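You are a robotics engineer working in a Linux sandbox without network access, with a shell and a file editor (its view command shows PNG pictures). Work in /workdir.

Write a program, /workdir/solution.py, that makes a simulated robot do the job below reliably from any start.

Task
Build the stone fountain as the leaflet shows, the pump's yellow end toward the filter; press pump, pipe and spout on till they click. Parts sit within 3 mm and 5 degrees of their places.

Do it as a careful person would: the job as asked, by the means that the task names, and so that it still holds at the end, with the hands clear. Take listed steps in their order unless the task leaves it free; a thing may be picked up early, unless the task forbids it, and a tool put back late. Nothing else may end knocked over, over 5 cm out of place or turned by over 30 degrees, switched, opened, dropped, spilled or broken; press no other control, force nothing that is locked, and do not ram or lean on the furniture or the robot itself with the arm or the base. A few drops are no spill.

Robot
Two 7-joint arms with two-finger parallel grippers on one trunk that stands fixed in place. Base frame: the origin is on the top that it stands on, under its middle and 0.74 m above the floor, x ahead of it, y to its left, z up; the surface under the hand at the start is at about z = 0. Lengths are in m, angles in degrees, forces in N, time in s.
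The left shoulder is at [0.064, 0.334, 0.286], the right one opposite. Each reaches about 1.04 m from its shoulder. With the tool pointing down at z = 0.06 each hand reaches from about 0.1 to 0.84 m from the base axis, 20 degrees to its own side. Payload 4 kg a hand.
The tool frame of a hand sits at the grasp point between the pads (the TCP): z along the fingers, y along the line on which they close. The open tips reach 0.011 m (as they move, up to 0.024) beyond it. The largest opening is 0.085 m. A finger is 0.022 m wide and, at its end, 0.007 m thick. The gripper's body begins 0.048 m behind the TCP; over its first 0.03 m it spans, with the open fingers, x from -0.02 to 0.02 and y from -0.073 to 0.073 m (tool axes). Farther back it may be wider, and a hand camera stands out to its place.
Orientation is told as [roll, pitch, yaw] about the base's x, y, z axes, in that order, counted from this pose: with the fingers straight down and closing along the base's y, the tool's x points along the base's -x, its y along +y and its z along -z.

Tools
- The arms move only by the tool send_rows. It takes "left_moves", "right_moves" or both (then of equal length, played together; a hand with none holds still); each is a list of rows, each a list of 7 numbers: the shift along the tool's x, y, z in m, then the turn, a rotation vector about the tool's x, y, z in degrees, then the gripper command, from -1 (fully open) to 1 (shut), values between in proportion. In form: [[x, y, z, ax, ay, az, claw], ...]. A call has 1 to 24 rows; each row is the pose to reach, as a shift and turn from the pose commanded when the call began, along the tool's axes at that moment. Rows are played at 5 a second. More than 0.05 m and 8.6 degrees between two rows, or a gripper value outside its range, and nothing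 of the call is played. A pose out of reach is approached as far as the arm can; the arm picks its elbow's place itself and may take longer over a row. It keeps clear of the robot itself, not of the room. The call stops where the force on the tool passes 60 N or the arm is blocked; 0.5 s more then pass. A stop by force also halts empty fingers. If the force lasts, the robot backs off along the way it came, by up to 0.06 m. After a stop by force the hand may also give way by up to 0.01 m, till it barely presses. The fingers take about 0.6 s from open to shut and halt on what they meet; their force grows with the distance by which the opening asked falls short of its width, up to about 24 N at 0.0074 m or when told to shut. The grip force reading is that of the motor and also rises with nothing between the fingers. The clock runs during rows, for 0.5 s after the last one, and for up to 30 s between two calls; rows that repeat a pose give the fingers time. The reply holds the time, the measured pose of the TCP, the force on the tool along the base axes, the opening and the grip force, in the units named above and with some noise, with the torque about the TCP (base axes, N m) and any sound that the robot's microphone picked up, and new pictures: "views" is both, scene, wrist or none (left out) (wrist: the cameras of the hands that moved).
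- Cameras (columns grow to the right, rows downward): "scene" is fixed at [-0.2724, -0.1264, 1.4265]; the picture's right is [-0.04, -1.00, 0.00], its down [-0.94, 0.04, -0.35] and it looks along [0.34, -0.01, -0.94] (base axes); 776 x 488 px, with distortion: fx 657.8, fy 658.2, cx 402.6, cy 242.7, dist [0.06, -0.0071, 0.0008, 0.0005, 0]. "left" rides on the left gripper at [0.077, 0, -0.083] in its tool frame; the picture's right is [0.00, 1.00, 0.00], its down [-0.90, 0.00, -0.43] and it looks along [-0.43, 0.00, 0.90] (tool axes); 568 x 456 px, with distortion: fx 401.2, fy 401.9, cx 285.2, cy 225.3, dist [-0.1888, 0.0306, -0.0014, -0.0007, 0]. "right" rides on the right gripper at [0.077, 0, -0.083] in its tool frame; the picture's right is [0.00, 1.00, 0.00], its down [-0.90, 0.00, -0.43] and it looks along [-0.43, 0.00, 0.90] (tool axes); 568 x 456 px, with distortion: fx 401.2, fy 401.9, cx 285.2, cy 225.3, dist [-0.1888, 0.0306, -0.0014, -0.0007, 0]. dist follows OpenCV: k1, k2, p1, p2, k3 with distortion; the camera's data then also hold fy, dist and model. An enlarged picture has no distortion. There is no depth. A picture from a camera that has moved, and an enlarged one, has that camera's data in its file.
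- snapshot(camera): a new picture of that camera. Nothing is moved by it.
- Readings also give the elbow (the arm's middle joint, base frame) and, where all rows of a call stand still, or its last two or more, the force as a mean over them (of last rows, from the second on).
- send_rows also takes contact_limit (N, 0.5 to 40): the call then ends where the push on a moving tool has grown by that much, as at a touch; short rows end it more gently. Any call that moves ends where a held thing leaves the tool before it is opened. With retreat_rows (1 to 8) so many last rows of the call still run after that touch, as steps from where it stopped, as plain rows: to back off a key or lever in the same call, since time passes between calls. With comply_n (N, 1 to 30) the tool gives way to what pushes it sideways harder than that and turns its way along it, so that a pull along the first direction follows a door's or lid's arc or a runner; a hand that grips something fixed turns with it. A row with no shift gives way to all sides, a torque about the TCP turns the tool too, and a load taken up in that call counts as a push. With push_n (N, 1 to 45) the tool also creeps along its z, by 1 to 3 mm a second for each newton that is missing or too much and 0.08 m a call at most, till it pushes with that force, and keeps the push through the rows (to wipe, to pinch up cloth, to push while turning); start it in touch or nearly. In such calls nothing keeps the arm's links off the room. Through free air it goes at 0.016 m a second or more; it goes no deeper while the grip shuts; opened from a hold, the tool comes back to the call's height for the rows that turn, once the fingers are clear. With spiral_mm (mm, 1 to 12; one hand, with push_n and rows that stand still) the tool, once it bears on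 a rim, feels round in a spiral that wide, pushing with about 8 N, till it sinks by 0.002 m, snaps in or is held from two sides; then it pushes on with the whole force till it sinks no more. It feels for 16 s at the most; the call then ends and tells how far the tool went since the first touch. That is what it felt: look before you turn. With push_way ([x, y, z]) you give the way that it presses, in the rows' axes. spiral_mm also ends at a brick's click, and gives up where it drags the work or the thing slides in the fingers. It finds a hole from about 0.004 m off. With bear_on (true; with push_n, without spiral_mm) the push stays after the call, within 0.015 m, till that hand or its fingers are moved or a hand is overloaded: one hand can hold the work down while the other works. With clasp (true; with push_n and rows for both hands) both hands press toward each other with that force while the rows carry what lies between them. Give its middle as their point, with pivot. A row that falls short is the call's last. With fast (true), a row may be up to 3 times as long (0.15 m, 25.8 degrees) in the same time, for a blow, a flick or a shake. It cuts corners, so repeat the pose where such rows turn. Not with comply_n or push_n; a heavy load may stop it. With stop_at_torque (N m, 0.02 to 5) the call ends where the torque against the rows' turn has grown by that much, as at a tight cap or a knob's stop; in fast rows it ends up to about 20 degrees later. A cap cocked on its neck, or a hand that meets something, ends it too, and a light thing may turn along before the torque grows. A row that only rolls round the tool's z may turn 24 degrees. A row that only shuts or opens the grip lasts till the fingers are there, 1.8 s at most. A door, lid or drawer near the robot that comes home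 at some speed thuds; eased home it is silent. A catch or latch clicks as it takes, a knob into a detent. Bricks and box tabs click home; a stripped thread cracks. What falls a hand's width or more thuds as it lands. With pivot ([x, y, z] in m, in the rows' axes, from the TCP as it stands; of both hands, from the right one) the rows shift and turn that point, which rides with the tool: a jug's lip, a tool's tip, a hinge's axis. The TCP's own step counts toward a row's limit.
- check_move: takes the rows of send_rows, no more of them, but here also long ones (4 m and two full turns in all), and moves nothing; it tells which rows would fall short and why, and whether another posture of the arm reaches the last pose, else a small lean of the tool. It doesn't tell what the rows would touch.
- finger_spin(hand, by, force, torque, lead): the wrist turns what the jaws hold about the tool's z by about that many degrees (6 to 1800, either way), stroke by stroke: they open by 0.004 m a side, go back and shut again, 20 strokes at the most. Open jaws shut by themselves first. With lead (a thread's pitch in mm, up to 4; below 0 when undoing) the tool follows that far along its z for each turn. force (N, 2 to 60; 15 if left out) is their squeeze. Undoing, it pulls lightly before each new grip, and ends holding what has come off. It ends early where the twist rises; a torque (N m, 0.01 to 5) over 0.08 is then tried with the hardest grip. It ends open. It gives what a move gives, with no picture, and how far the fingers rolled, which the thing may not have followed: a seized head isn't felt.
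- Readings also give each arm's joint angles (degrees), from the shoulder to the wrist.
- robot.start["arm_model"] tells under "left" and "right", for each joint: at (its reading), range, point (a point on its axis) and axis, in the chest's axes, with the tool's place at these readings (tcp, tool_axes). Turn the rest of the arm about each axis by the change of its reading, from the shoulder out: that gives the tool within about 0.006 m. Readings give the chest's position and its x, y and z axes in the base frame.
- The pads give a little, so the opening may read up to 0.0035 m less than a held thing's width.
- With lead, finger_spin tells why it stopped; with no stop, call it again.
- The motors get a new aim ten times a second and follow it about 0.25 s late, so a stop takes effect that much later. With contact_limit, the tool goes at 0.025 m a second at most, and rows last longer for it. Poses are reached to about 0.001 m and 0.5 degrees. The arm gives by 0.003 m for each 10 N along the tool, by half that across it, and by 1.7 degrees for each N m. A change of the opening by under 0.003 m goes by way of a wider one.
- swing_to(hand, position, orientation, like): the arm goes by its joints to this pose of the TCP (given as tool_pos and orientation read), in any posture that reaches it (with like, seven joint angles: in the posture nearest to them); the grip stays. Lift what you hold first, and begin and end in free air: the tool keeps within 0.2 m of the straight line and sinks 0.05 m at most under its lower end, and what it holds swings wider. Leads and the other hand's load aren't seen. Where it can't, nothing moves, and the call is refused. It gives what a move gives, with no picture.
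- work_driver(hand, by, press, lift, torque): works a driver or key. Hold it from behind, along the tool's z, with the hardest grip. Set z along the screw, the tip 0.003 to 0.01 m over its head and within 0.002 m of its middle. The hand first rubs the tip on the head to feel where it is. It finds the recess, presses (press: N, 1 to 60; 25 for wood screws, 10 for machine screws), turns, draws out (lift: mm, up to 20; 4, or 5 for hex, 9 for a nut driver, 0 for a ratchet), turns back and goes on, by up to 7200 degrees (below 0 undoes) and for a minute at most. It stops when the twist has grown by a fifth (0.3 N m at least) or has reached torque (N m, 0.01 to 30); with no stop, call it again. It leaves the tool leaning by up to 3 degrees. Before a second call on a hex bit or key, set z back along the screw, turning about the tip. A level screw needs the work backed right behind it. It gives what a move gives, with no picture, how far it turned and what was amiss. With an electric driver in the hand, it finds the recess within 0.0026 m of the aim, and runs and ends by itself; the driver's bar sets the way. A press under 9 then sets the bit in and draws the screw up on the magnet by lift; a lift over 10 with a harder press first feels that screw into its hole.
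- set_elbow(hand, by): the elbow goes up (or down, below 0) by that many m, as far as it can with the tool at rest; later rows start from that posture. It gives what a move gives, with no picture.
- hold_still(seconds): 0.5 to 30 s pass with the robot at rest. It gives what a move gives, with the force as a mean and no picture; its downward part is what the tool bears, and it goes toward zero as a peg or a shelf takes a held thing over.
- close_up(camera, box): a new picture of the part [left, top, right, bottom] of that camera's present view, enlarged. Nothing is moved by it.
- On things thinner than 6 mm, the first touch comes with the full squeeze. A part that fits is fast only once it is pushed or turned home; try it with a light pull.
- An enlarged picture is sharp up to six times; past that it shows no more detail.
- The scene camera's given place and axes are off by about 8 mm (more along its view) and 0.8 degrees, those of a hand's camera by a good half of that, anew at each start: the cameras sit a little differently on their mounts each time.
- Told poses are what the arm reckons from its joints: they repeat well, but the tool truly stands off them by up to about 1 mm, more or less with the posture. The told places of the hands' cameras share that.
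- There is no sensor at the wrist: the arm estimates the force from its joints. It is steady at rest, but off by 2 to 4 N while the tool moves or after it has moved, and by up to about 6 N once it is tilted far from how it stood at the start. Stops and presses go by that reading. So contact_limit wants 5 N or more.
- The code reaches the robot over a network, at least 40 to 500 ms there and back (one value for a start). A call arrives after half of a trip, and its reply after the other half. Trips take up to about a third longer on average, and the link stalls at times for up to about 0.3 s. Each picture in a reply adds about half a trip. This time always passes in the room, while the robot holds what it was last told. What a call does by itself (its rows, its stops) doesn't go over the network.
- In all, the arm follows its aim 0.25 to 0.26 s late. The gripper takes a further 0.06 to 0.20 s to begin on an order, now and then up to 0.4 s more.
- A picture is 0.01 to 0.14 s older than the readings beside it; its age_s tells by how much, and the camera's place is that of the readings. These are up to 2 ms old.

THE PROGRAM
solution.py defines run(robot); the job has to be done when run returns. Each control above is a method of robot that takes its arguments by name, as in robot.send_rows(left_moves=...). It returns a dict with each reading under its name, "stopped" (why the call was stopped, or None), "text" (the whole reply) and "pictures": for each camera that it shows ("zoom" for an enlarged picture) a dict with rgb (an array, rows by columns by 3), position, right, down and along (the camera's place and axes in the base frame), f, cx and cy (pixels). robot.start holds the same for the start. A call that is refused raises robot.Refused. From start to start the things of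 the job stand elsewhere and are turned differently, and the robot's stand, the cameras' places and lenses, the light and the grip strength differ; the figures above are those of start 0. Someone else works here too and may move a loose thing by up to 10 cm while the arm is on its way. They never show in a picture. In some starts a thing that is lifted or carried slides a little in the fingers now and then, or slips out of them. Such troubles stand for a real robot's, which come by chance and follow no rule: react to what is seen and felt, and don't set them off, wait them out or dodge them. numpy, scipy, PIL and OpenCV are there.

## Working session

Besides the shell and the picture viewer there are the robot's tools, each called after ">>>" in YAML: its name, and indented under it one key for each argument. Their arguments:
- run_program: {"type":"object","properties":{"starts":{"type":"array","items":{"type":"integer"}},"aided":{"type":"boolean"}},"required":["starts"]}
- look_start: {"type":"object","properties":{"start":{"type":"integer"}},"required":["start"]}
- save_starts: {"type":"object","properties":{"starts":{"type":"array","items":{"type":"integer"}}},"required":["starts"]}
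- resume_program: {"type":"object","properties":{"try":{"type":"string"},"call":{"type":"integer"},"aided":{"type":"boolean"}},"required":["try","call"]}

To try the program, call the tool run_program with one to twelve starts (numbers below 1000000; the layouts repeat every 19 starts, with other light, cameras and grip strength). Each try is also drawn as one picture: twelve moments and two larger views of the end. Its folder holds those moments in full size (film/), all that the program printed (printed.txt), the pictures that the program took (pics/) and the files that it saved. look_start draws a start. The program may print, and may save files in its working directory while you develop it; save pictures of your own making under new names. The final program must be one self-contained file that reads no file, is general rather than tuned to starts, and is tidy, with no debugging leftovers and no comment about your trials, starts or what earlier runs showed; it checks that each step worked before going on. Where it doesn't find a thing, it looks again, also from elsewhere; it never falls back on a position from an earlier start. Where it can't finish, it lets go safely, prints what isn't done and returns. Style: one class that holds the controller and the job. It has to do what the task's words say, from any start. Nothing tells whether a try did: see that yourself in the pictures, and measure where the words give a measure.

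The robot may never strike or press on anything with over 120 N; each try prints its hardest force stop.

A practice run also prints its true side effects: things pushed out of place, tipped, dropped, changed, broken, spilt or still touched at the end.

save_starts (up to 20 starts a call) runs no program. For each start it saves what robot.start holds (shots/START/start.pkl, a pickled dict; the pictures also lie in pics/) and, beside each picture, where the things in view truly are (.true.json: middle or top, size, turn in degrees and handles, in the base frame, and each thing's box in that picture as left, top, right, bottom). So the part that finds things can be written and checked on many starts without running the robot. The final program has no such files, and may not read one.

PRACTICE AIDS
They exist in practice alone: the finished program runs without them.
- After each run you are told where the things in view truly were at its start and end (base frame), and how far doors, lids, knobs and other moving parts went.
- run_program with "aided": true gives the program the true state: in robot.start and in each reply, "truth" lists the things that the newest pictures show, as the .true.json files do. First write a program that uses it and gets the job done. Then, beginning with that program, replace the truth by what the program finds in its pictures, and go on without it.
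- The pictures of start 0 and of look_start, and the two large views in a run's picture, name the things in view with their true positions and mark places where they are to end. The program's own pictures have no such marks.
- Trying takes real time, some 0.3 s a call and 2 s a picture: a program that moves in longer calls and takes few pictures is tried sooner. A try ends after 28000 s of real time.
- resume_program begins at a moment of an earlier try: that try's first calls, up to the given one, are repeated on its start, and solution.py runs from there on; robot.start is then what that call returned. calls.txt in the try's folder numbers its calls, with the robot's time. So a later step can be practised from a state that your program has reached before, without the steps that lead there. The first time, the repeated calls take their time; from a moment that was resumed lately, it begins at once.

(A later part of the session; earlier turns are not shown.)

View /workdir/pics/a.png

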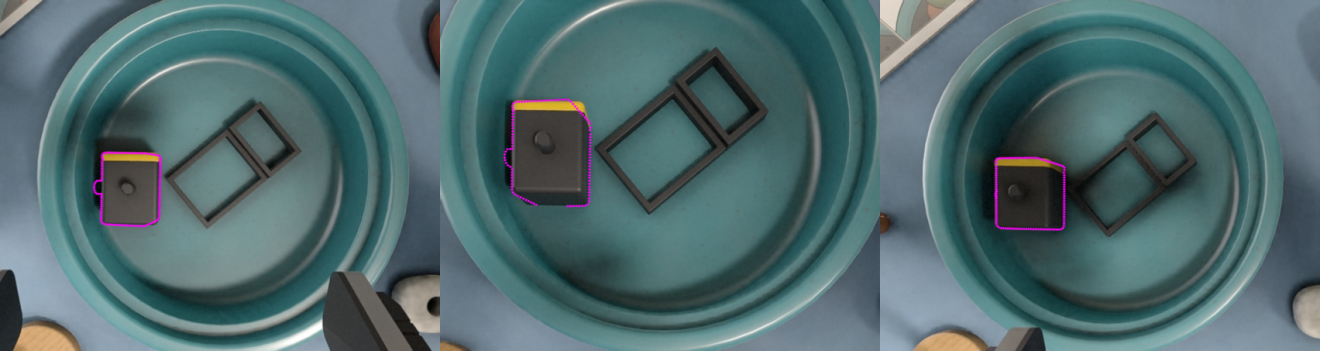

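```bash
cd /workdir && wc -l dev/p/*.py && cat dev/p/1_geometry.py dev/p/2_things.py
```

```text
   89 dev/p/1_geometry.py
  158 dev/p/2_things.py
  176 dev/p/3_arms.py
  171 dev/p/4_pictures.py
  163 dev/p/5_find.py
  199 dev/p/6_motion.py
  237 dev/p/7_look.py
  357 dev/p/8_job.py
 1550 total
"""Builds the stone fountain: pump, filter, pipe, cover, four stones and spout, in the leaflet's order.

Things are found by their colour and measured by laying their shapes on the edges in the pictures.
Each part and its seat are measured with the camera of the hand that fits it.
Poses are 4 x 4 matrices in metres, shapes are written in millimetres, angles in degrees.
"""
from functools import partial
from itertools import product
from types import SimpleNamespace

import cv2
import numpy as np
from numpy.linalg import inv, norm
from scipy import ndimage
from scipy.spatial import ConvexHull
from scipy.spatial.transform import Rotation

X, Y, Z = np.eye(3)
TOOL_DOWN = np.diag([-1.0, 1.0, -1.0])


# Poses

def turn(axis, degrees):
    """Rotation matrices about one axis, for one angle or an array of angles."""
    k = np.cross(np.eye(3), axis)
    a = np.radians(np.asarray(degrees, float))[..., None, None]
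    return np.eye(3) + np.sin(a) * k + (1 - np.cos(a)) * (k @ k)


def pose(place=(0, 0, 0), axes=np.eye(3)):
    result = np.eye(4)
    result[:3, :3], result[:3, 3] = axes, place
    return result


def up(height):
    return pose(height * Z)


def yaws(angles):
    return np.array([pose(axes=turn(Z, angle)) for angle in angles])


def level(frame):
    """The upright pose with the same place and heading."""
    return pose(frame[:3, 3], turn(Z, np.degrees(np.arctan2(frame[1, 0] - frame[0, 1], frame[0, 0] + frame[1, 1]))))


def nudge(change):
    """The pose for a shift (three numbers) and a rotation vector (three numbers, radians)."""
    return pose(change[:3], Rotation.from_rotvec(change[3:]).as_matrix())


def apply(frame, points):
    """Points moved by one pose, or by each of a stack of poses."""
    shift = frame[..., None, :3, 3] if frame.ndim > 2 else frame[:3, 3]
    return np.asarray(points, float) @ np.swapaxes(frame[..., :3, :3], -1, -2) + shift


def unit(vectors):
    return vectors / np.maximum(norm(vectors, axis=-1, keepdims=True), 1e-12)


def shortfall(values, wanted):
    """A cost that grows from 0 to 1 as values fall from the wanted one to nothing."""
    return np.maximum(1 - values / wanted, 0) ** 2


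def cheapest(costs, count):
    """Indices of the lowest finite costs."""
    return np.argsort(costs)[:min(count, np.isfinite(costs).sum())]


def righting(directions):
    """The least rotations that turn these directions straight up."""
    return Rotation.from_rotvec(unit(np.cross(directions, Z)) * np.arccos(directions[..., 2:].clip(-1, 1))).as_matrix()


def apart(first, second):
    """Distance and angle between poses."""
    cosine = ((first[..., :3, :3] * second[..., :3, :3]).sum((-1, -2)) - 1) / 2
    return norm(first[..., :3, 3] - second[..., :3, 3], axis=-1), np.degrees(np.arccos(np.clip(cosine, -1, 1)))


def tilt(frame):
    return np.degrees(np.arccos(np.clip(frame[..., 2, 2], -1, 1)))


# Shapes: lists of convex pieces

def solid(points, edges=True):
    """A convex piece that is in the way of hands and sight; with edges, its outline is looked for."""
    hull = ConvexHull(np.asarray(points, float) / 1000)
    return SimpleNamespace(points=hull.points[hull.vertices], planes=np.unique(hull.equations.round(6), axis=0), edges=edges)


def contour(points):
    """A mere outline that is seen from above, such as the mouth of a hole."""
    return SimpleNamespace(points=np.asarray(points, float) / 1000, planes=None, edges=True)


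def rings(*profile, sides=48):
    """Points of a turned shape, from (radius, height) pairs."""
    return np.vstack([turn(Z, np.arange(sides) * 360 / sides) @ [radius, 0, height] for radius, height in profile])


def block(low, high, bevel=0.0):
    """Points of a box with rounded edges."""
    ways = np.array([way for way in product(range(3), repeat=3) if max(way) == 2])
    corner = np.subtract(high, low) / 2 - bevel + bevel * unit(ways)
    return (np.add(low, high) / 2 + np.array(list(product((-1, 1), repeat=3)))[:, None] * corner).reshape(-1, 3)


def basin_shape():
    shape = [contour(rings((108, 30), (110, 55), (110, 60.4), (107.9, 64), sides=72)), solid(rings((100, 0), (100, 13.5)), False)]
    section = np.array([(88, 0, 14), (103, 0, 14), (111, 0, 64), (96, 0, 64)])
    for angle in range(0, 360, 20):
        shape.append(solid(np.vstack([section @ turn(Z, angle), section @ turn(Z, angle + 20)]), False))
    for near, far, top in ((-26.8, 26.8, 22), (27.9, 55.3, 26)):
        walls = (near, -21.8, near + 3, 21.8), (far - 3, -21.8, far, 21.8), (near, -21.8, far, -18.8), (near, 18.8, far, 21.8)
        shape += [solid(block((x0, y0, 14), (x1, y1, top))) for x0, y0, x1, y1 in walls]
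    return shape


def cover_shape():
    holes = np.vstack([rings((58, 4), sides=12), rings((78, 4), sides=18)])
    return [solid(rings((96, 0), (96, 4), sides=96)), solid(rings((16, 4), (16, 19)), False), contour(rings((16, 19))),
            contour(rings((6.7, 19)))] + [contour(hole + rings((2, 0), sides=16)) for hole in holes]


def stone_shape(half_length, half_width, height, bevel, waves):
    """A bevelled oval with a hole; waves gives the cosine and sine terms of its uneven radius, in per cent."""
    angles = np.radians(np.arange(0, 360, 7.5))
    radius = 1 + sum(c * np.cos(k * angles) + s * np.sin(k * angles) for k, (c, s) in enumerate(waves, 1)) / 100
    edge = rings((1, 0)) * radius[:, None] * [half_length, half_width, 0]
    levels = (0.88, 0), (1, bevel), (1, height - bevel), (0.88, height)
    return [solid(np.vstack([edge * scale + z * Z for scale, z in levels])), contour(rings((6.9, height - 0.5)))]


# Colours: ranges of log(red / green), log(blue / green) and log(green), counted from the table's own

TABLE = (-0.12, -0.045, -1.1), (0.07, 0.09, 0.5)
TEAL = (-0.6, -0.3, -1.5), (0.03, -0.045, 0.8)
DARK = (0.1, -0.45, -3.0), (0.45, -0.04, -0.1)
PALE = (0.06, -0.42, -0.7), (0.45, -0.08, 2.0)
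PAPER = (0.12, -0.42, -0.25), (0.45, -0.1, 2.0)
RED = (0.5, -0.8, -1.8), (1.4, -0.25, 0.5)
GREEN = (-0.15, -1.1, -1.2), (0.3, -0.36, 0.8)
COPPER = (0.38, -1.5, -2.5), (1.6, -0.25, 1.2)
OLIVE = (0.0, -1.2, -2.5), (0.4, -0.2, 0.3)  # copper that mirrors the basin
WOOD = (0.33, -1.1, -1.0), (0.75, -0.42, 0.8)
YELLOW = (0.15, -2.5, -1.5), (0.8, -0.45, 1.0)


def thing(shape, *colours, alike=1, **more):
    """A thing with its foot at the origin; it looks the same in `alike` turns about its upright axis."""
    points = np.vstack([piece.points for piece in shape])
    solids = [piece.points for piece in shape if piece.planes is not None]
    random = np.random.default_rng(0)
    sizes = np.array([ConvexHull(corners).area for corners in solids])
    inside = np.array([random.dirichlet([0.4] * 3) @ random.choice(solids[k], 3)
                       for k in random.choice(len(solids), 90, p=sizes / sizes.sum())])
    return SimpleNamespace(shape=shape, colours=colours, alike=alike, points=points, hull=points[ConvexHull(points).vertices],
                           inside=inside, middle=(points.min(0) + points.max(0)) / 2, **more)


def hold(point, width, sink, across=Y):
    """The fingers close on a point where a part is `width` wide, and reach `sink` further down; across None is any way round."""
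    return SimpleNamespace(point=np.divide(point, 1000), width=width / 1000, sink=sink / 1000, across=across)


def part(shape, *colours, onto, seat, entry, holds, leans, lying=(), yaw=0, alike=1, heavy=False, clicks=False, reversible=False):
    """A thing that is built in.

    It ends at `seat`, turned by `yaw`, in the frame of the thing `onto`, and is guided over the last `entry` mm.
    `leans` are the least, the best and the greatest lean of the hand that puts it in.
    `lying` are the turns (axis, angle) in which it comes to rest when it has fallen over.
    """
    return thing(shape, *colours, alike=alike, onto=onto, seat=pose(np.divide(seat, 1000), turn(Z, yaw)), entry=entry / 1000,
                 holds=holds, leans=leans, attitudes=[np.eye(3)] + [turn(*each) for each in lying],
                 squeeze=0.008 if heavy else 0.004, clicks=clicks, reversible=reversible)


def stone(shape, colour, height, yaw, grip, leans):
    return part(shape, colour, onto='pipe', seat=(0, 0, height), entry=119 - height, yaw=yaw, holds=[grip], leans=leans,
                lying=[(Y, 180)], heavy=True)


SIDES = [(X, 90), (X, -90), (Y, 90), (Y, -90)]
PARTS = {
    'pump': part([solid(block((-23, -18, 0), (20, 18, 31), 3)), solid(block((18, -18, 0), (23, 18, 31), 2.4)),
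                  solid(rings((4.5, 30), (4.5, 40), (3.5, 41), sides=24))], DARK, YELLOW,
                 onto='basin', seat=(0, 0, 14), entry=8, holds=[hold((0, 0, 22), 36, 11), hold((0, 0, 22), 46, 11, X)],
                 leans=(-20, 22, 45), lying=SIDES + [(X, 180)], clicks=True),
    'filter': part([solid(block((-10, -18, 0), (10, 18, 32), 1.5))], PALE, alike=2,
                   onto='basin', seat=(41.6, 0, 14), entry=12, leans=(-20, 22, 45), lying=SIDES, reversible=True,
                   holds=[hold((0, 0, 25), 36, 10), hold((0, 0, 20), 20, 10, X), hold((0, 0, 16), 32, 10, Z)]),
    'pipe': part([solid(rings((6, 0), (6, 119))), contour(rings((5, 119)))], COPPER, OLIVE, alike=24,
                 onto='pump', seat=(0, 0, 31), entry=10, holds=[hold((0, 0, 107), 12, 13, None), hold((0, 0, 72), 12, 13, None)],
                 leans=(-50, 15, 35), lying=[(Y, 90)], clicks=True, reversible=True),
    'cover': part(cover_shape(), DARK, alike=6,
                  onto='pipe', seat=(0, 0, 7), entry=112, holds=[hold((0, 0, 14), 32, 8, None)], leans=(27, 36, 48), heavy=True),
    'black stone': stone(stone_shape(53.05, 28.9, 23, 6.9, [(-0.64, -2.3), (0, -0.29), (-0.44, -1.48), (-2.33, 0.1), (1.06, 0.59)]),
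                         DARK, 26, 0, hold((4, 0, 12), 57, 9), (27, 36, 48)),
    'red stone': stone(stone_shape(43.7, 26.55, 21.3, 5.5, [(0.23, -0.66), (0, 0.35), (0.03, -1.79), (-2.49, -0.12), (-0.71, 1.49)]),
                       RED, 49, 25, hold((0, 0, 11), 52, 8), (17, 30, 50)),
    'green stone': stone(stone_shape(34.55, 23.75, 19.7, 5.1, [(0.53, -1.01), (0, 0.13), (2.92, -0.13), (-2.21, 0), (0.29, -0.29)]),
                         GREEN, 70.3, -20, hold((-3, 0, 11), 46.6, 8), (0, 25, 50)),
    'white stone': stone(stone_shape(26.55, 20.3, 18, 5.2, [(0.13, 0.37), (0, 0.14), (1.77, 2.11), (-2.32, 0), (0.83, -0.2)]),
                         PALE, 90, 10, hold((0, 0, 10), 39.7, 7), (0, 25, 50)),
    'spout': part([solid(rings((8.5, 0), (8.5, 15))), solid(rings((8.5, 13), (13.3, 17.2), (14.5, 23.2))), contour(rings((13, 23.2)))],
                  COPPER, alike=24, onto='pipe', seat=(0, 0, 109), entry=10, leans=(-30, 15, 45), lying=[(Y, 75), (Y, 180)],
                  holds=[hold((0, 0, 21), 29, 11, None), hold((0, 0, 7), 17, 3, None)], clicks=True),
}
BOARD = np.array([(-210, -94.5, 0), (210, -94.5, 0), (210, 53.5, 267), (-210, 53.5, 267)])
THINGS = {
    'basin': thing(basin_shape(), TEAL),
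    'stand': thing([solid(rings((30, 0), (30, 12))), solid(rings((4.5, 12), (4.5, 30)), False)], WOOD, alike=24),
    **PARTS,
    'leaflet': thing([contour(BOARD), solid(np.vstack([BOARD - 3 * Y, BOARD * [1, 0, 1] + 97 * Y]) * 1.02, False)]),
}
FOOT = thing([solid(rings((47, 0), (47, 150), sides=16), False)])
ROOM = {
    'left foot': FOOT,
    'right foot': FOOT,
    'wall': thing([solid(block((0, -1500, 0), (300, 1500, 1500)), False)]),
    'side': thing([solid(block((-100, -500, 0), (1000, 0, 1000)), False)]),
    'unseen': thing([solid(block((150, -900, 0), (900, 900, 200)), False), solid(block((480, -900, 0), (900, 900, 265)), False)]),
    'mast': thing([solid(rings((50, 0), (50, 50), (42, 88), sides=16), False), solid(block((-120, -26, 88), (72, 26, 104)), False),
                   solid(block((-300, -20, 100), (15, 20, 800)), False), solid(block((-300, -120, 650), (-30, 120, 900)), False)]),
}
THINGS.update(ROOM)


def clearance(shape, centres, radii):
    """How far balls are from a shape, up to 0.05 m."""
    result, radii = np.full(centres.shape[:-1], 0.05), np.broadcast_to(radii, centres.shape[:-1])
    solids = [piece for piece in shape if piece.planes is not None]
    corners = np.vstack([piece.points for piece in solids])
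    near = np.maximum(corners.min(0) - centres, centres - corners.max(0)).max(-1) < radii + 0.05
    centres = centres[near]
    distance = np.min([(centres @ piece.planes[:, :3].T + piece.planes[:, 3]).max(1) for piece in solids], 0)
    result[near] = np.minimum(distance - radii[near], 0.05)
    return result
```

```bash
cd /workdir && cat dev/p/3_arms.py dev/p/4_pictures.py
```

```text
# Arms and hands

OPEN = 0.085
PLAY = 0.014   # how much wider than a part the fingers open beside it
HOVER = 0.07   # the height above a grip from which a hand looks and comes down
ANY_LEAN = -45, 15, 70
# Joint angles in which a hand's camera overlooks its own side, the middle, the near edge and the outer edge of the table.
LOOKOUTS = np.array([(-28.0, -25, 0, 100, -15, 84, 50), (35, -15, 0, 95, 0, 75, 30), (45, -12, 0, 108, 0, 80, 0),
                     (-15, -19, 0, 112, 5, 88, -100)])
PARKED = LOOKOUTS[0]
# Balls round an upright arm: link, height above the table, radius.
ARM_BALLS = [(0, 0.03, 0.05), (0, 0.1, 0.05), (0, 0.18, 0.058), (1, 0.286, 0.08), (1, 0.4, 0.06), (1, 0.5, 0.052),
             (2, 0.6, 0.06), (3, 0.706, 0.08), (3, 0.82, 0.055), (4, 0.915, 0.045), (5, 1.021, 0.068), (5, 1.1, 0.048)]


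def tip_reach(width):
    """How far the finger tips reach beyond the tool's point at this opening."""
    return np.sqrt(0.0572 ** 2 - (width / 2 - 0.0059) ** 2) - 0.0329


def hand_balls(width):
    """Balls (x, y, z, radius) round the fingers, the gripper's body and its cameras, in the tool's frame."""
    tip, half = 1000 * tip_reach(width), 500 * width
    finger = (-7, 3.5, 4, 4), (7, 3.5, 4, 4), (-4, 6.5, 14, 7.5), (4, 6.5, 14, 7.5), (0, 10, 32, 14), (0, 15, 50, 18)
    balls = [(x, side * (half + y), tip - z, radius) for side in (-1, 1) for x, y, z, radius in finger]
    balls += [(0, y, -75, 18) for y in (-55, 55)] + [(0, y, -69, 21) for y in (-22, 0, 22)]
    balls += [(0, 0, -115, 40), (0, 0, -160, 43), (60, 0, -115, 12)]
    fittings = (82, 10, -95, 22), (55, 28, -155, 24), (-48, 16, -110, 16), (-48, 16, -132, 16)
    balls += [(x, side * y, z, radius) for side in (-1, 1) for x, y, z, radius in fittings]
    return np.array(balls) / 1000


def finger_shape(width):
    tip, half = 1000 * tip_reach(width), 500 * width
    finger = [block((-12, half, tip - 40), (12, half + 14, tip + 1)), block((-18, half + 2, tip - 75), (18, half + 32, tip - 26))]
    return [solid(points * [1, side, 1], False) for points in finger for side in (-1, 1)]


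def pad_shape():
    """The rubber pads of the open fingers."""
    corner = rings((5, 0), sides=24)[:, [0, 2, 1]]
    face = np.vstack([corner + [-5.93, 0, 5.9], corner + [5.93, 0, 5.9], [(-10.93, 0, -26.5), (10.93, 0, -26.5)]])
    return [solid(np.vstack([face + side * 42.72 * Y, face + side * 44.23 * Y])) for side in (-1, 1)]


def lean_of(tool):
    """How far the fingers lean from straight down toward the camera's side."""
    return np.degrees(np.arctan2(tool[..., 2, 0], -tool[..., 2, 2]))


def awkwardness(tools, leans):
    """The cost of holding the hand in these poses, given its least, best and greatest lean."""
    (least, best, most), lean, roll = leans, lean_of(tools), np.abs(tools[..., 2, 1])
    excess = np.abs(lean - lean.clip(least, most))
    cost = 2 * ((lean - best) / np.where(lean > best, most - best, best - least)) ** 2 + excess / 2 + 8 * roll
    return np.where((excess < 15) & (roll < 0.72), cost, np.inf)


def above(tools, height):
    """Tool poses drawn back from these, as steeply as the plane of the pads allows."""
    result = tools.copy()
    result[..., :3, 3] += height * unit(Z - tools[..., :3, 1] * tools[..., 2:3, 1])
    return result


def grips(item, place, frame):
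    """Tool poses that take a part by one of its holds, where it lies, and touch it nowhere else."""
    point, points, tip, found = apply(frame, place.point), apply(frame, item.points), tip_reach(place.width), []
    sink = min(place.sink, point[2] - points[:, 2].min() - 0.0022)
    ways = turn(Z, np.arange(0, 360, 15)) @ Y if place.across is None else np.array([place.across, -place.across])
    for closing, lean in product(ways @ frame[:3, :3].T, range(-41, 72, 7)):
        down = unit(closing * closing[2] - Z)
        axes = np.column_stack([np.cross(closing, down), closing, down]) @ turn(Y, lean)
        sine, cosine = np.sin(np.radians(lean)), np.cos(np.radians(lean))
        aside = -0.007 * sine
        depth = min(0.005 + (sink - 0.005 - (0.006 - abs(aside)) * abs(sine)) / cosine, 0.016)
        tool = pose(point - axes @ [aside, 0, tip - depth], axes)
        x, y, z = ((points - tool[:3, 3]) @ axes).T
        if not ((np.abs(x) < 0.011) & (z < tip - 0.002) & (np.abs(y) > place.width / 2 + 0.002) | (np.abs(x) < 0.026) & (z < -0.043)).any():
            found.append(tool)
    return np.reshape(found, (-1, 4, 4))


def link_frames(arm, joints):
    """How each of the seven links has moved from the upright posture: (postures, 7, 4, 4)."""
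    joints = np.atleast_2d(joints)
    frames, frame = [], np.eye(4)
    for k in range(7):
        step = np.tile(np.eye(4), (len(joints), 1, 1))
        step[:, :3, :3] = turn(arm.axes[k], joints[:, k])
        step[:, :3, 3] = arm.points[k] - step[:, :3, :3] @ arm.points[k]
        frame = frame @ step
        frames.append(frame)
    return np.stack(frames, 1)


def tool_poses(arm, joints):
    return link_frames(arm, joints)[:, 6] @ arm.tool


def upright_arm(model, chest):
    """The joints' axes and the tool's pose with all joints at zero."""
    arm = SimpleNamespace(axes=unit(np.array(model['axis'])), points=np.add(model['point'], chest), limits=np.array(model['range']))
    frames = link_frames(arm, -np.array(model['at']))[0]
    arm.tool = frames[6] @ pose(np.add(model['tcp'], chest), Rotation.from_matrix(np.transpose(model['tool_axes'])).as_matrix())
    arm.axes = np.einsum('kij,kj->ki', frames[:, :3, :3], arm.axes)
    arm.points = np.array([apply(frame, point) for frame, point in zip(frames, arm.points)])
    return arm


def joint_room(arm, joints):
    return np.minimum(joints - arm.limits[:, 0], arm.limits[:, 1] - joints).min(-1)


def follow(arm, joints, targets, rounds=4):
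    """Least joint motion onto the target poses; returns the joints and whether each got there."""
    joints = np.array(joints, float)
    for _ in range(rounds + 1):
        frames = link_frames(arm, joints)
        tool = frames[:, 6] @ arm.tool
        twist = Rotation.from_matrix(targets[..., :3, :3] @ np.swapaxes(tool[:, :3, :3], 1, 2)).as_rotvec()
        miss = np.hstack([targets[..., :3, 3] - tool[:, :3, 3], 0.3 * twist])
        axes = np.einsum('nkij,kj->nki', frames[..., :3, :3], arm.axes)
        points = np.einsum('nkij,kj->nki', frames[..., :3, :3], arm.points) + frames[..., :3, 3]
        rates = np.concatenate([np.cross(axes, tool[:, None, :3, 3] - points), 0.3 * axes], 2)
        step = rates @ np.linalg.solve(np.swapaxes(rates, 1, 2) @ rates + 1e-4 * np.eye(6), miss[..., None])
        joints += np.clip(np.degrees(step[..., 0]), -12, 12)
    return joints, norm(miss, axis=1) < 0.001


def route(arm, start, goal, lifts, straight, bow):
    """Postures from one to another between which the hand's tilt changes evenly.

    The tool is shifted by `lifts` at the two ends; its curved path is pulled straight by a share and pushed aside by `bow`.
    """
    shares = np.linspace(0, 1, int(np.abs(goal - start).max() / 60) + 2 + (norm(bow) > 0.03))[:, None]
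    joints = start + shares * (goal - start)
    tools = tool_poses(arm, joints)
    even = tools[0] + shares[..., None] * (tools[-1] - tools[0])
    tools[:, :3, :3] = righting(np.einsum('nij,nj->ni', tools[:, :3, :3], unit(even[:, 2, :3]))) @ tools[:, :3, :3]
    tools[:, :3, 3] += [straight, straight, 1] * (even - tools)[:, :3, 3] + np.sin(np.pi * shares) * bow
    tools[:, :3, 3] += np.linspace(*lifts, len(shares))
    between = follow(arm, joints, tools, 8)[0].clip(arm.limits[:, 0] + 4, arm.limits[:, 1] - 4)
    return np.array([start, *between[int(not lifts[0].any()):len(between) - int(not lifts[1].any())], goal])


def postures(arm, targets, swivels=(-50, -25, 0, 25, 50)):
    """Postures inside the joint ranges for many tool poses: (index of the pose, joints)."""
    index = np.repeat(np.arange(len(targets)), len(swivels))
    swivel = np.radians(np.tile(swivels, len(targets)))[:, None]
    upper, fore = arm.points[3, 2] - arm.points[1, 2], arm.points[5, 2] - arm.points[3, 2]
    shoulder = np.append(arm.points[0, :2], arm.points[1, 2])
    reach = apply(targets[index], [[0, 0, arm.points[5, 2] - arm.tool[2, 3]]])[:, 0] - shoulder
    far = norm(reach, axis=1, keepdims=True)
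    along = (upper ** 2 - fore ** 2 + far ** 2) / (2 * far)
    side = unit(np.cross(Z, reach))
    outward = np.cross(unit(reach), side) * np.cos(swivel) + side * np.sin(swivel)
    elbow = unit(reach) * along + outward * np.sqrt(np.maximum(upper ** 2 - along ** 2, 0))
    axes, angles = np.eye(3), []
    for direction in (elbow, reach - elbow, targets[index, :3, 2]):
        local = np.einsum('...ji,...j->...i', axes, unit(direction))
        angles += [np.degrees(np.arctan2(local[:, 1], local[:, 0])), np.degrees(np.arccos(np.clip(local[:, 2], -1, 1)))]
        axes = axes @ turn(Z, angles[-2]) @ turn(Y, angles[-1])
    rest = np.swapaxes(axes, 1, 2) @ targets[index, :3, :3] @ arm.tool[:3, :3].T
    joints = np.stack(angles + [np.degrees(np.arctan2(rest[:, 1, 0], rest[:, 0, 0]))], 1)
    joints = np.vstack([joints, joints * [1, 1, 1, 1, 1, -1, 1] + [0, 0, 0, 0, 180, 0, 180]])
    joints = np.vstack([joints, joints * [1, -1, 1, 1, 1, 1, 1] + [180, 0, 180, 0, 0, 0, 0]])
    joints = ((joints + 180) % 360 - 180) * np.sign(arm.axes.sum(1))
    keep = np.tile(np.abs(along[:, 0]) < upper - 0.002, 4) & (joint_room(arm, joints) > 2) & (np.abs(joints[:, 2]) < 130)
    index, joints = np.tile(index, 4)[keep], joints[keep]
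    if len(index):
        joints, there = follow(arm, joints, targets[index], 3)
        index, joints = index[there], joints[there]
    return index, joints


# Pictures

def camera_pose(picture):
    axes = np.transpose([picture['right'], picture['down'], picture['along']])
    return pose(picture['position'], Rotation.from_matrix(axes).as_matrix())


def project(view, points):
    local = apply(inv(view.pose), points)
    return local[..., :2] / np.maximum(local[..., 2:], 1e-3) * view.f + view.centre


def ground(view, pixels, height):
    """Where the sight lines through these pixels come down to a height."""
    rays = np.column_stack([(pixels - view.centre) / view.f, np.ones(len(pixels))]) @ view.pose[:3, :3].T
    return view.pose[:3, 3] + rays * ((height - view.pose[2, 3]) / np.minimum(rays[:, 2], -0.05))[:, None]


def crosses(planes, eye, points, beyond=False):
    """Whether the sight lines from the eye to the points (or on past them) cut a convex piece."""
    slope = (points - eye) @ planes[:, :3].T
    at = -(planes[:, :3] @ eye + planes[:, 3]) / np.where(slope == 0, 1e-12, slope)
    enter = np.where(slope < 0, at, 0).max(1)
    leave = np.where(slope >= 0, at, np.inf).min(1)
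    return (enter < leave) & (beyond | (enter < 0.995))


def passes(eye, points, centres, radii):
    """For each point and ball, whether the sight line from the eye to the point cuts the ball."""
    rays = points - eye
    share = np.clip(rays @ (centres - eye).T / (rays ** 2).sum(1, keepdims=True), 0, 1)
    return norm(eye + share[..., None] * rays[:, None] - centres, axis=2) < radii


def in_picture(view, points):
    pixels = project(view, points)
    return ((pixels > 3) & (pixels < np.array(view.rgb.shape[1::-1]) - 4)).all(1)


def visible(view, points, own=None):
    """Which points are in the picture and hidden neither by the arms nor by another shape than their own."""
    eye = view.pose[:3, 3]
    seen = in_picture(view, points) & ~passes(eye, points, *view.balls).any(1)
    for shape, frame in view.hiding:
        if shape is not own:
            corners = apply(frame, np.vstack([piece.points for piece in shape]))
            middle = corners.mean(0, keepdims=True)
            near = seen & passes(eye, points, middle, norm(corners - middle, axis=1).max())[:, 0]
            if near.any():
                lines = apply(inv(frame), eye), apply(inv(frame), points[near])
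                seen[near] = ~np.any([crosses(piece.planes, *lines) for piece in shape if piece.planes is not None], 0)
    return seen


def at_points(view, image, points):
    columns, rows = np.rint(project(view, points)).astype(int).T
    return image[rows.clip(0, image.shape[0] - 1), columns.clip(0, image.shape[1] - 1)]


def coloured(view, *colours):
    return np.any([cv2.inRange(view.tint, low, high) for low, high in colours], 0)


def outline(shape, frame, view, count=200):
    """Points on the edges that the view shows of a shape, and their outward normals in the picture."""
    loops = []
    for number, piece in enumerate(shape):
        if piece.edges:
            pixels = project(view, apply(frame, piece.points))
            order = cv2.convexHull(pixels.astype(np.float32), returnPoints=False)[:, 0]
            order = np.append(order, order[0])
            sides = np.diff(pixels[order], axis=0)
            loops.append((number, piece.points[order], sides, np.append(0, norm(sides, axis=1).cumsum())))
    spacing = np.clip(sum(run[-1] for *_, run in loops) / count, 2, 6)
    found = []
    for number, corners, sides, run in loops:
        at = np.arange(spacing / 2, min(run[-1], 20000), spacing)
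        found.append(np.column_stack([*(np.interp(at, run, values) for values in corners.T),
                                      unit(sides[np.searchsorted(run, at) - 1, ::-1] * [1, -1]), np.full(len(at), number)]))
    points, normals, owner = np.hsplit(np.vstack(found), [3, 5])
    owner, camera = owner[:, 0].astype(int), inv(frame) @ view.pose
    outside = points + 0.0007 * normals @ camera[:3, :2].T
    bare = np.array([piece.planes is None for piece in shape])[owner]
    seen = visible(view, apply(frame, outside), shape) & ~(bare & (points[:, 2] > camera[2, 3]))
    for number, piece in enumerate(shape):
        test = seen & ~bare & (owner != number)
        if piece.planes is not None and test.any():
            seen[test] = ~crosses(piece.planes, camera[:3, 3], outside[test], piece.edges)
    return apply(frame, points[seen]), normals[seen]


def edge_strength(view, pixels, normals, span):
    """Relative contrast across the outline at each offset from -span to span pixels."""
    offsets = np.arange(-span - 1, span + 2)[None, :, None]
    colours = 0
    for side in (-2, 0, 2):
        at = (pixels + side * normals[:, ::-1] * [1, -1])[:, None] + offsets * normals[:, None]
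        colours += cv2.remap(view.rgb, at.astype(np.float32), None, cv2.INTER_LINEAR, borderMode=cv2.BORDER_REPLICATE) / 3
    change = (colours[:, 2:] - colours[:, :-2]) / (ndimage.uniform_filter1d(colours[:, 1:-1], 11, axis=1) + 10)
    grey = change.mean(2, keepdims=True)
    return np.sqrt(grey[..., 0] ** 2 + 4 * ((change - grey) ** 2).sum(2))


def peaks(strength, expected, width):
    """For each profile, the offset of the best edge near the expected one, and how clear it is."""
    span = strength.shape[1] // 2
    before, here, after = strength[:, :-2], strength[:, 1:-1], strength[:, 2:]
    offset = np.arange(1 - span, span) + np.clip(0.5 * (after - before) / np.maximum(2 * here - before - after, 1e-6), -0.5, 0.5)
    clear = np.where((here >= before) & (here > after), here ** 2 / (here ** 2 + 0.15 ** 2), 0)
    best = np.arange(len(here)), (clear * np.exp(-0.5 * ((offset - expected[:, None]) / width) ** 2)).argmax(1)
    return offset[best], clear[best]


def sensitivities(view, points, normals, about):
    """How many pixels each outline point moves outward for each of the six small motions of a frame."""
    local = apply(inv(view.pose), points)
    pull = np.column_stack([normals, -(normals * local[:, :2]).sum(1) / local[:, 2]]) * view.f / local[:, 2:]
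    pull = pull @ view.pose[:3, :3].T
    return np.hstack([pull @ about[:3, :3], np.cross(points - about[:3, 3], pull) @ about[:3, :3]])


def coarse_fit(rates, strength, change, width):
    """The motion that lays most of the outline on edges, by ever finer random samples."""
    random = np.random.default_rng(0)
    span, normal = strength.shape[1] // 2, rates.T @ rates / len(rates)
    clear = strength ** 2 / (strength ** 2 + 0.15 ** 2) * (strength == ndimage.maximum_filter1d(strength, 3, axis=1))
    best = change[None]
    while True:
        scatter = np.linalg.cholesky(inv(3 * normal / width ** 2 + np.eye(6)))
        samples = np.vstack([best, random.choice(best, 1200) + 1.3 * random.normal(size=(1200, 6)) @ scatter.T])
        blur = max(width / 3, 1.2)
        near = np.max([ndimage.maximum_filter1d(clear, 2 * round(k * blur) + 1, axis=1) * np.exp(-k * k / 2)
                       for k in (0, 0.5, 1, 1.5, 2)], 0)
        at = np.rint((samples - change) @ rates.T).astype(int) + span
        score = np.pad(near, ((0, 0), (1, 1)))[np.arange(len(rates)), np.clip(at + 1, 0, 2 * span + 2)].mean(1)
        best = samples[np.argsort(0.004 * (samples ** 2).sum(1) - score)[:25]]
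        width /= 2
        if width < 1.5:
            return best[0]


def fit(shape, guess, views, about, spread):
    """Lays a shape on the edges in the views; returns its pose and the share of its outline that was found.

    spread is how far the guess may be off, in mm and degrees, along and about the axes of the frame `about`.
    """
    scale = np.multiply(spread, np.repeat([0.001, np.pi / 180], 3))
    change, local = np.zeros(6), inv(about) @ guess
    for doubt in (1, 0.35, 0, 0, 0):
        centre = about @ nudge(change * scale)
        edges = [(view, *outline(shape, centre @ local, view)) for view in views]
        edges = [edge for edge in edges if len(edge[1]) > 10]
        if not edges:
            return guess, 0.0
        rates = np.vstack([sensitivities(*edge, pose(centre[:3, 3], about[:3, :3])) for edge in edges]) * scale
        width = doubt * np.sqrt((rates ** 2).sum(1).mean())
        strength = np.vstack([edge_strength(view, project(view, points), normals, int(np.clip(3.5 * width, 8, 120)))
                              for view, points, normals in edges])
        if doubt:
            change = coarse_fit(rates, strength, change, 1.5 * width)
            continue
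        step = np.zeros(6)
        for _ in range(4):
            offset, clear = peaks(strength, rates @ step, 1.5)
            weight = clear * np.exp(-0.5 * ((offset - rates @ step) / 1.5) ** 2)
            pull = rates.T * weight * 80 * len(edges) / len(rates)
            step = np.linalg.solve(pull @ rates + np.eye(6), pull @ offset - change)
        change = change + step
    return about @ nudge(change * scale) @ local, weight.mean()
```

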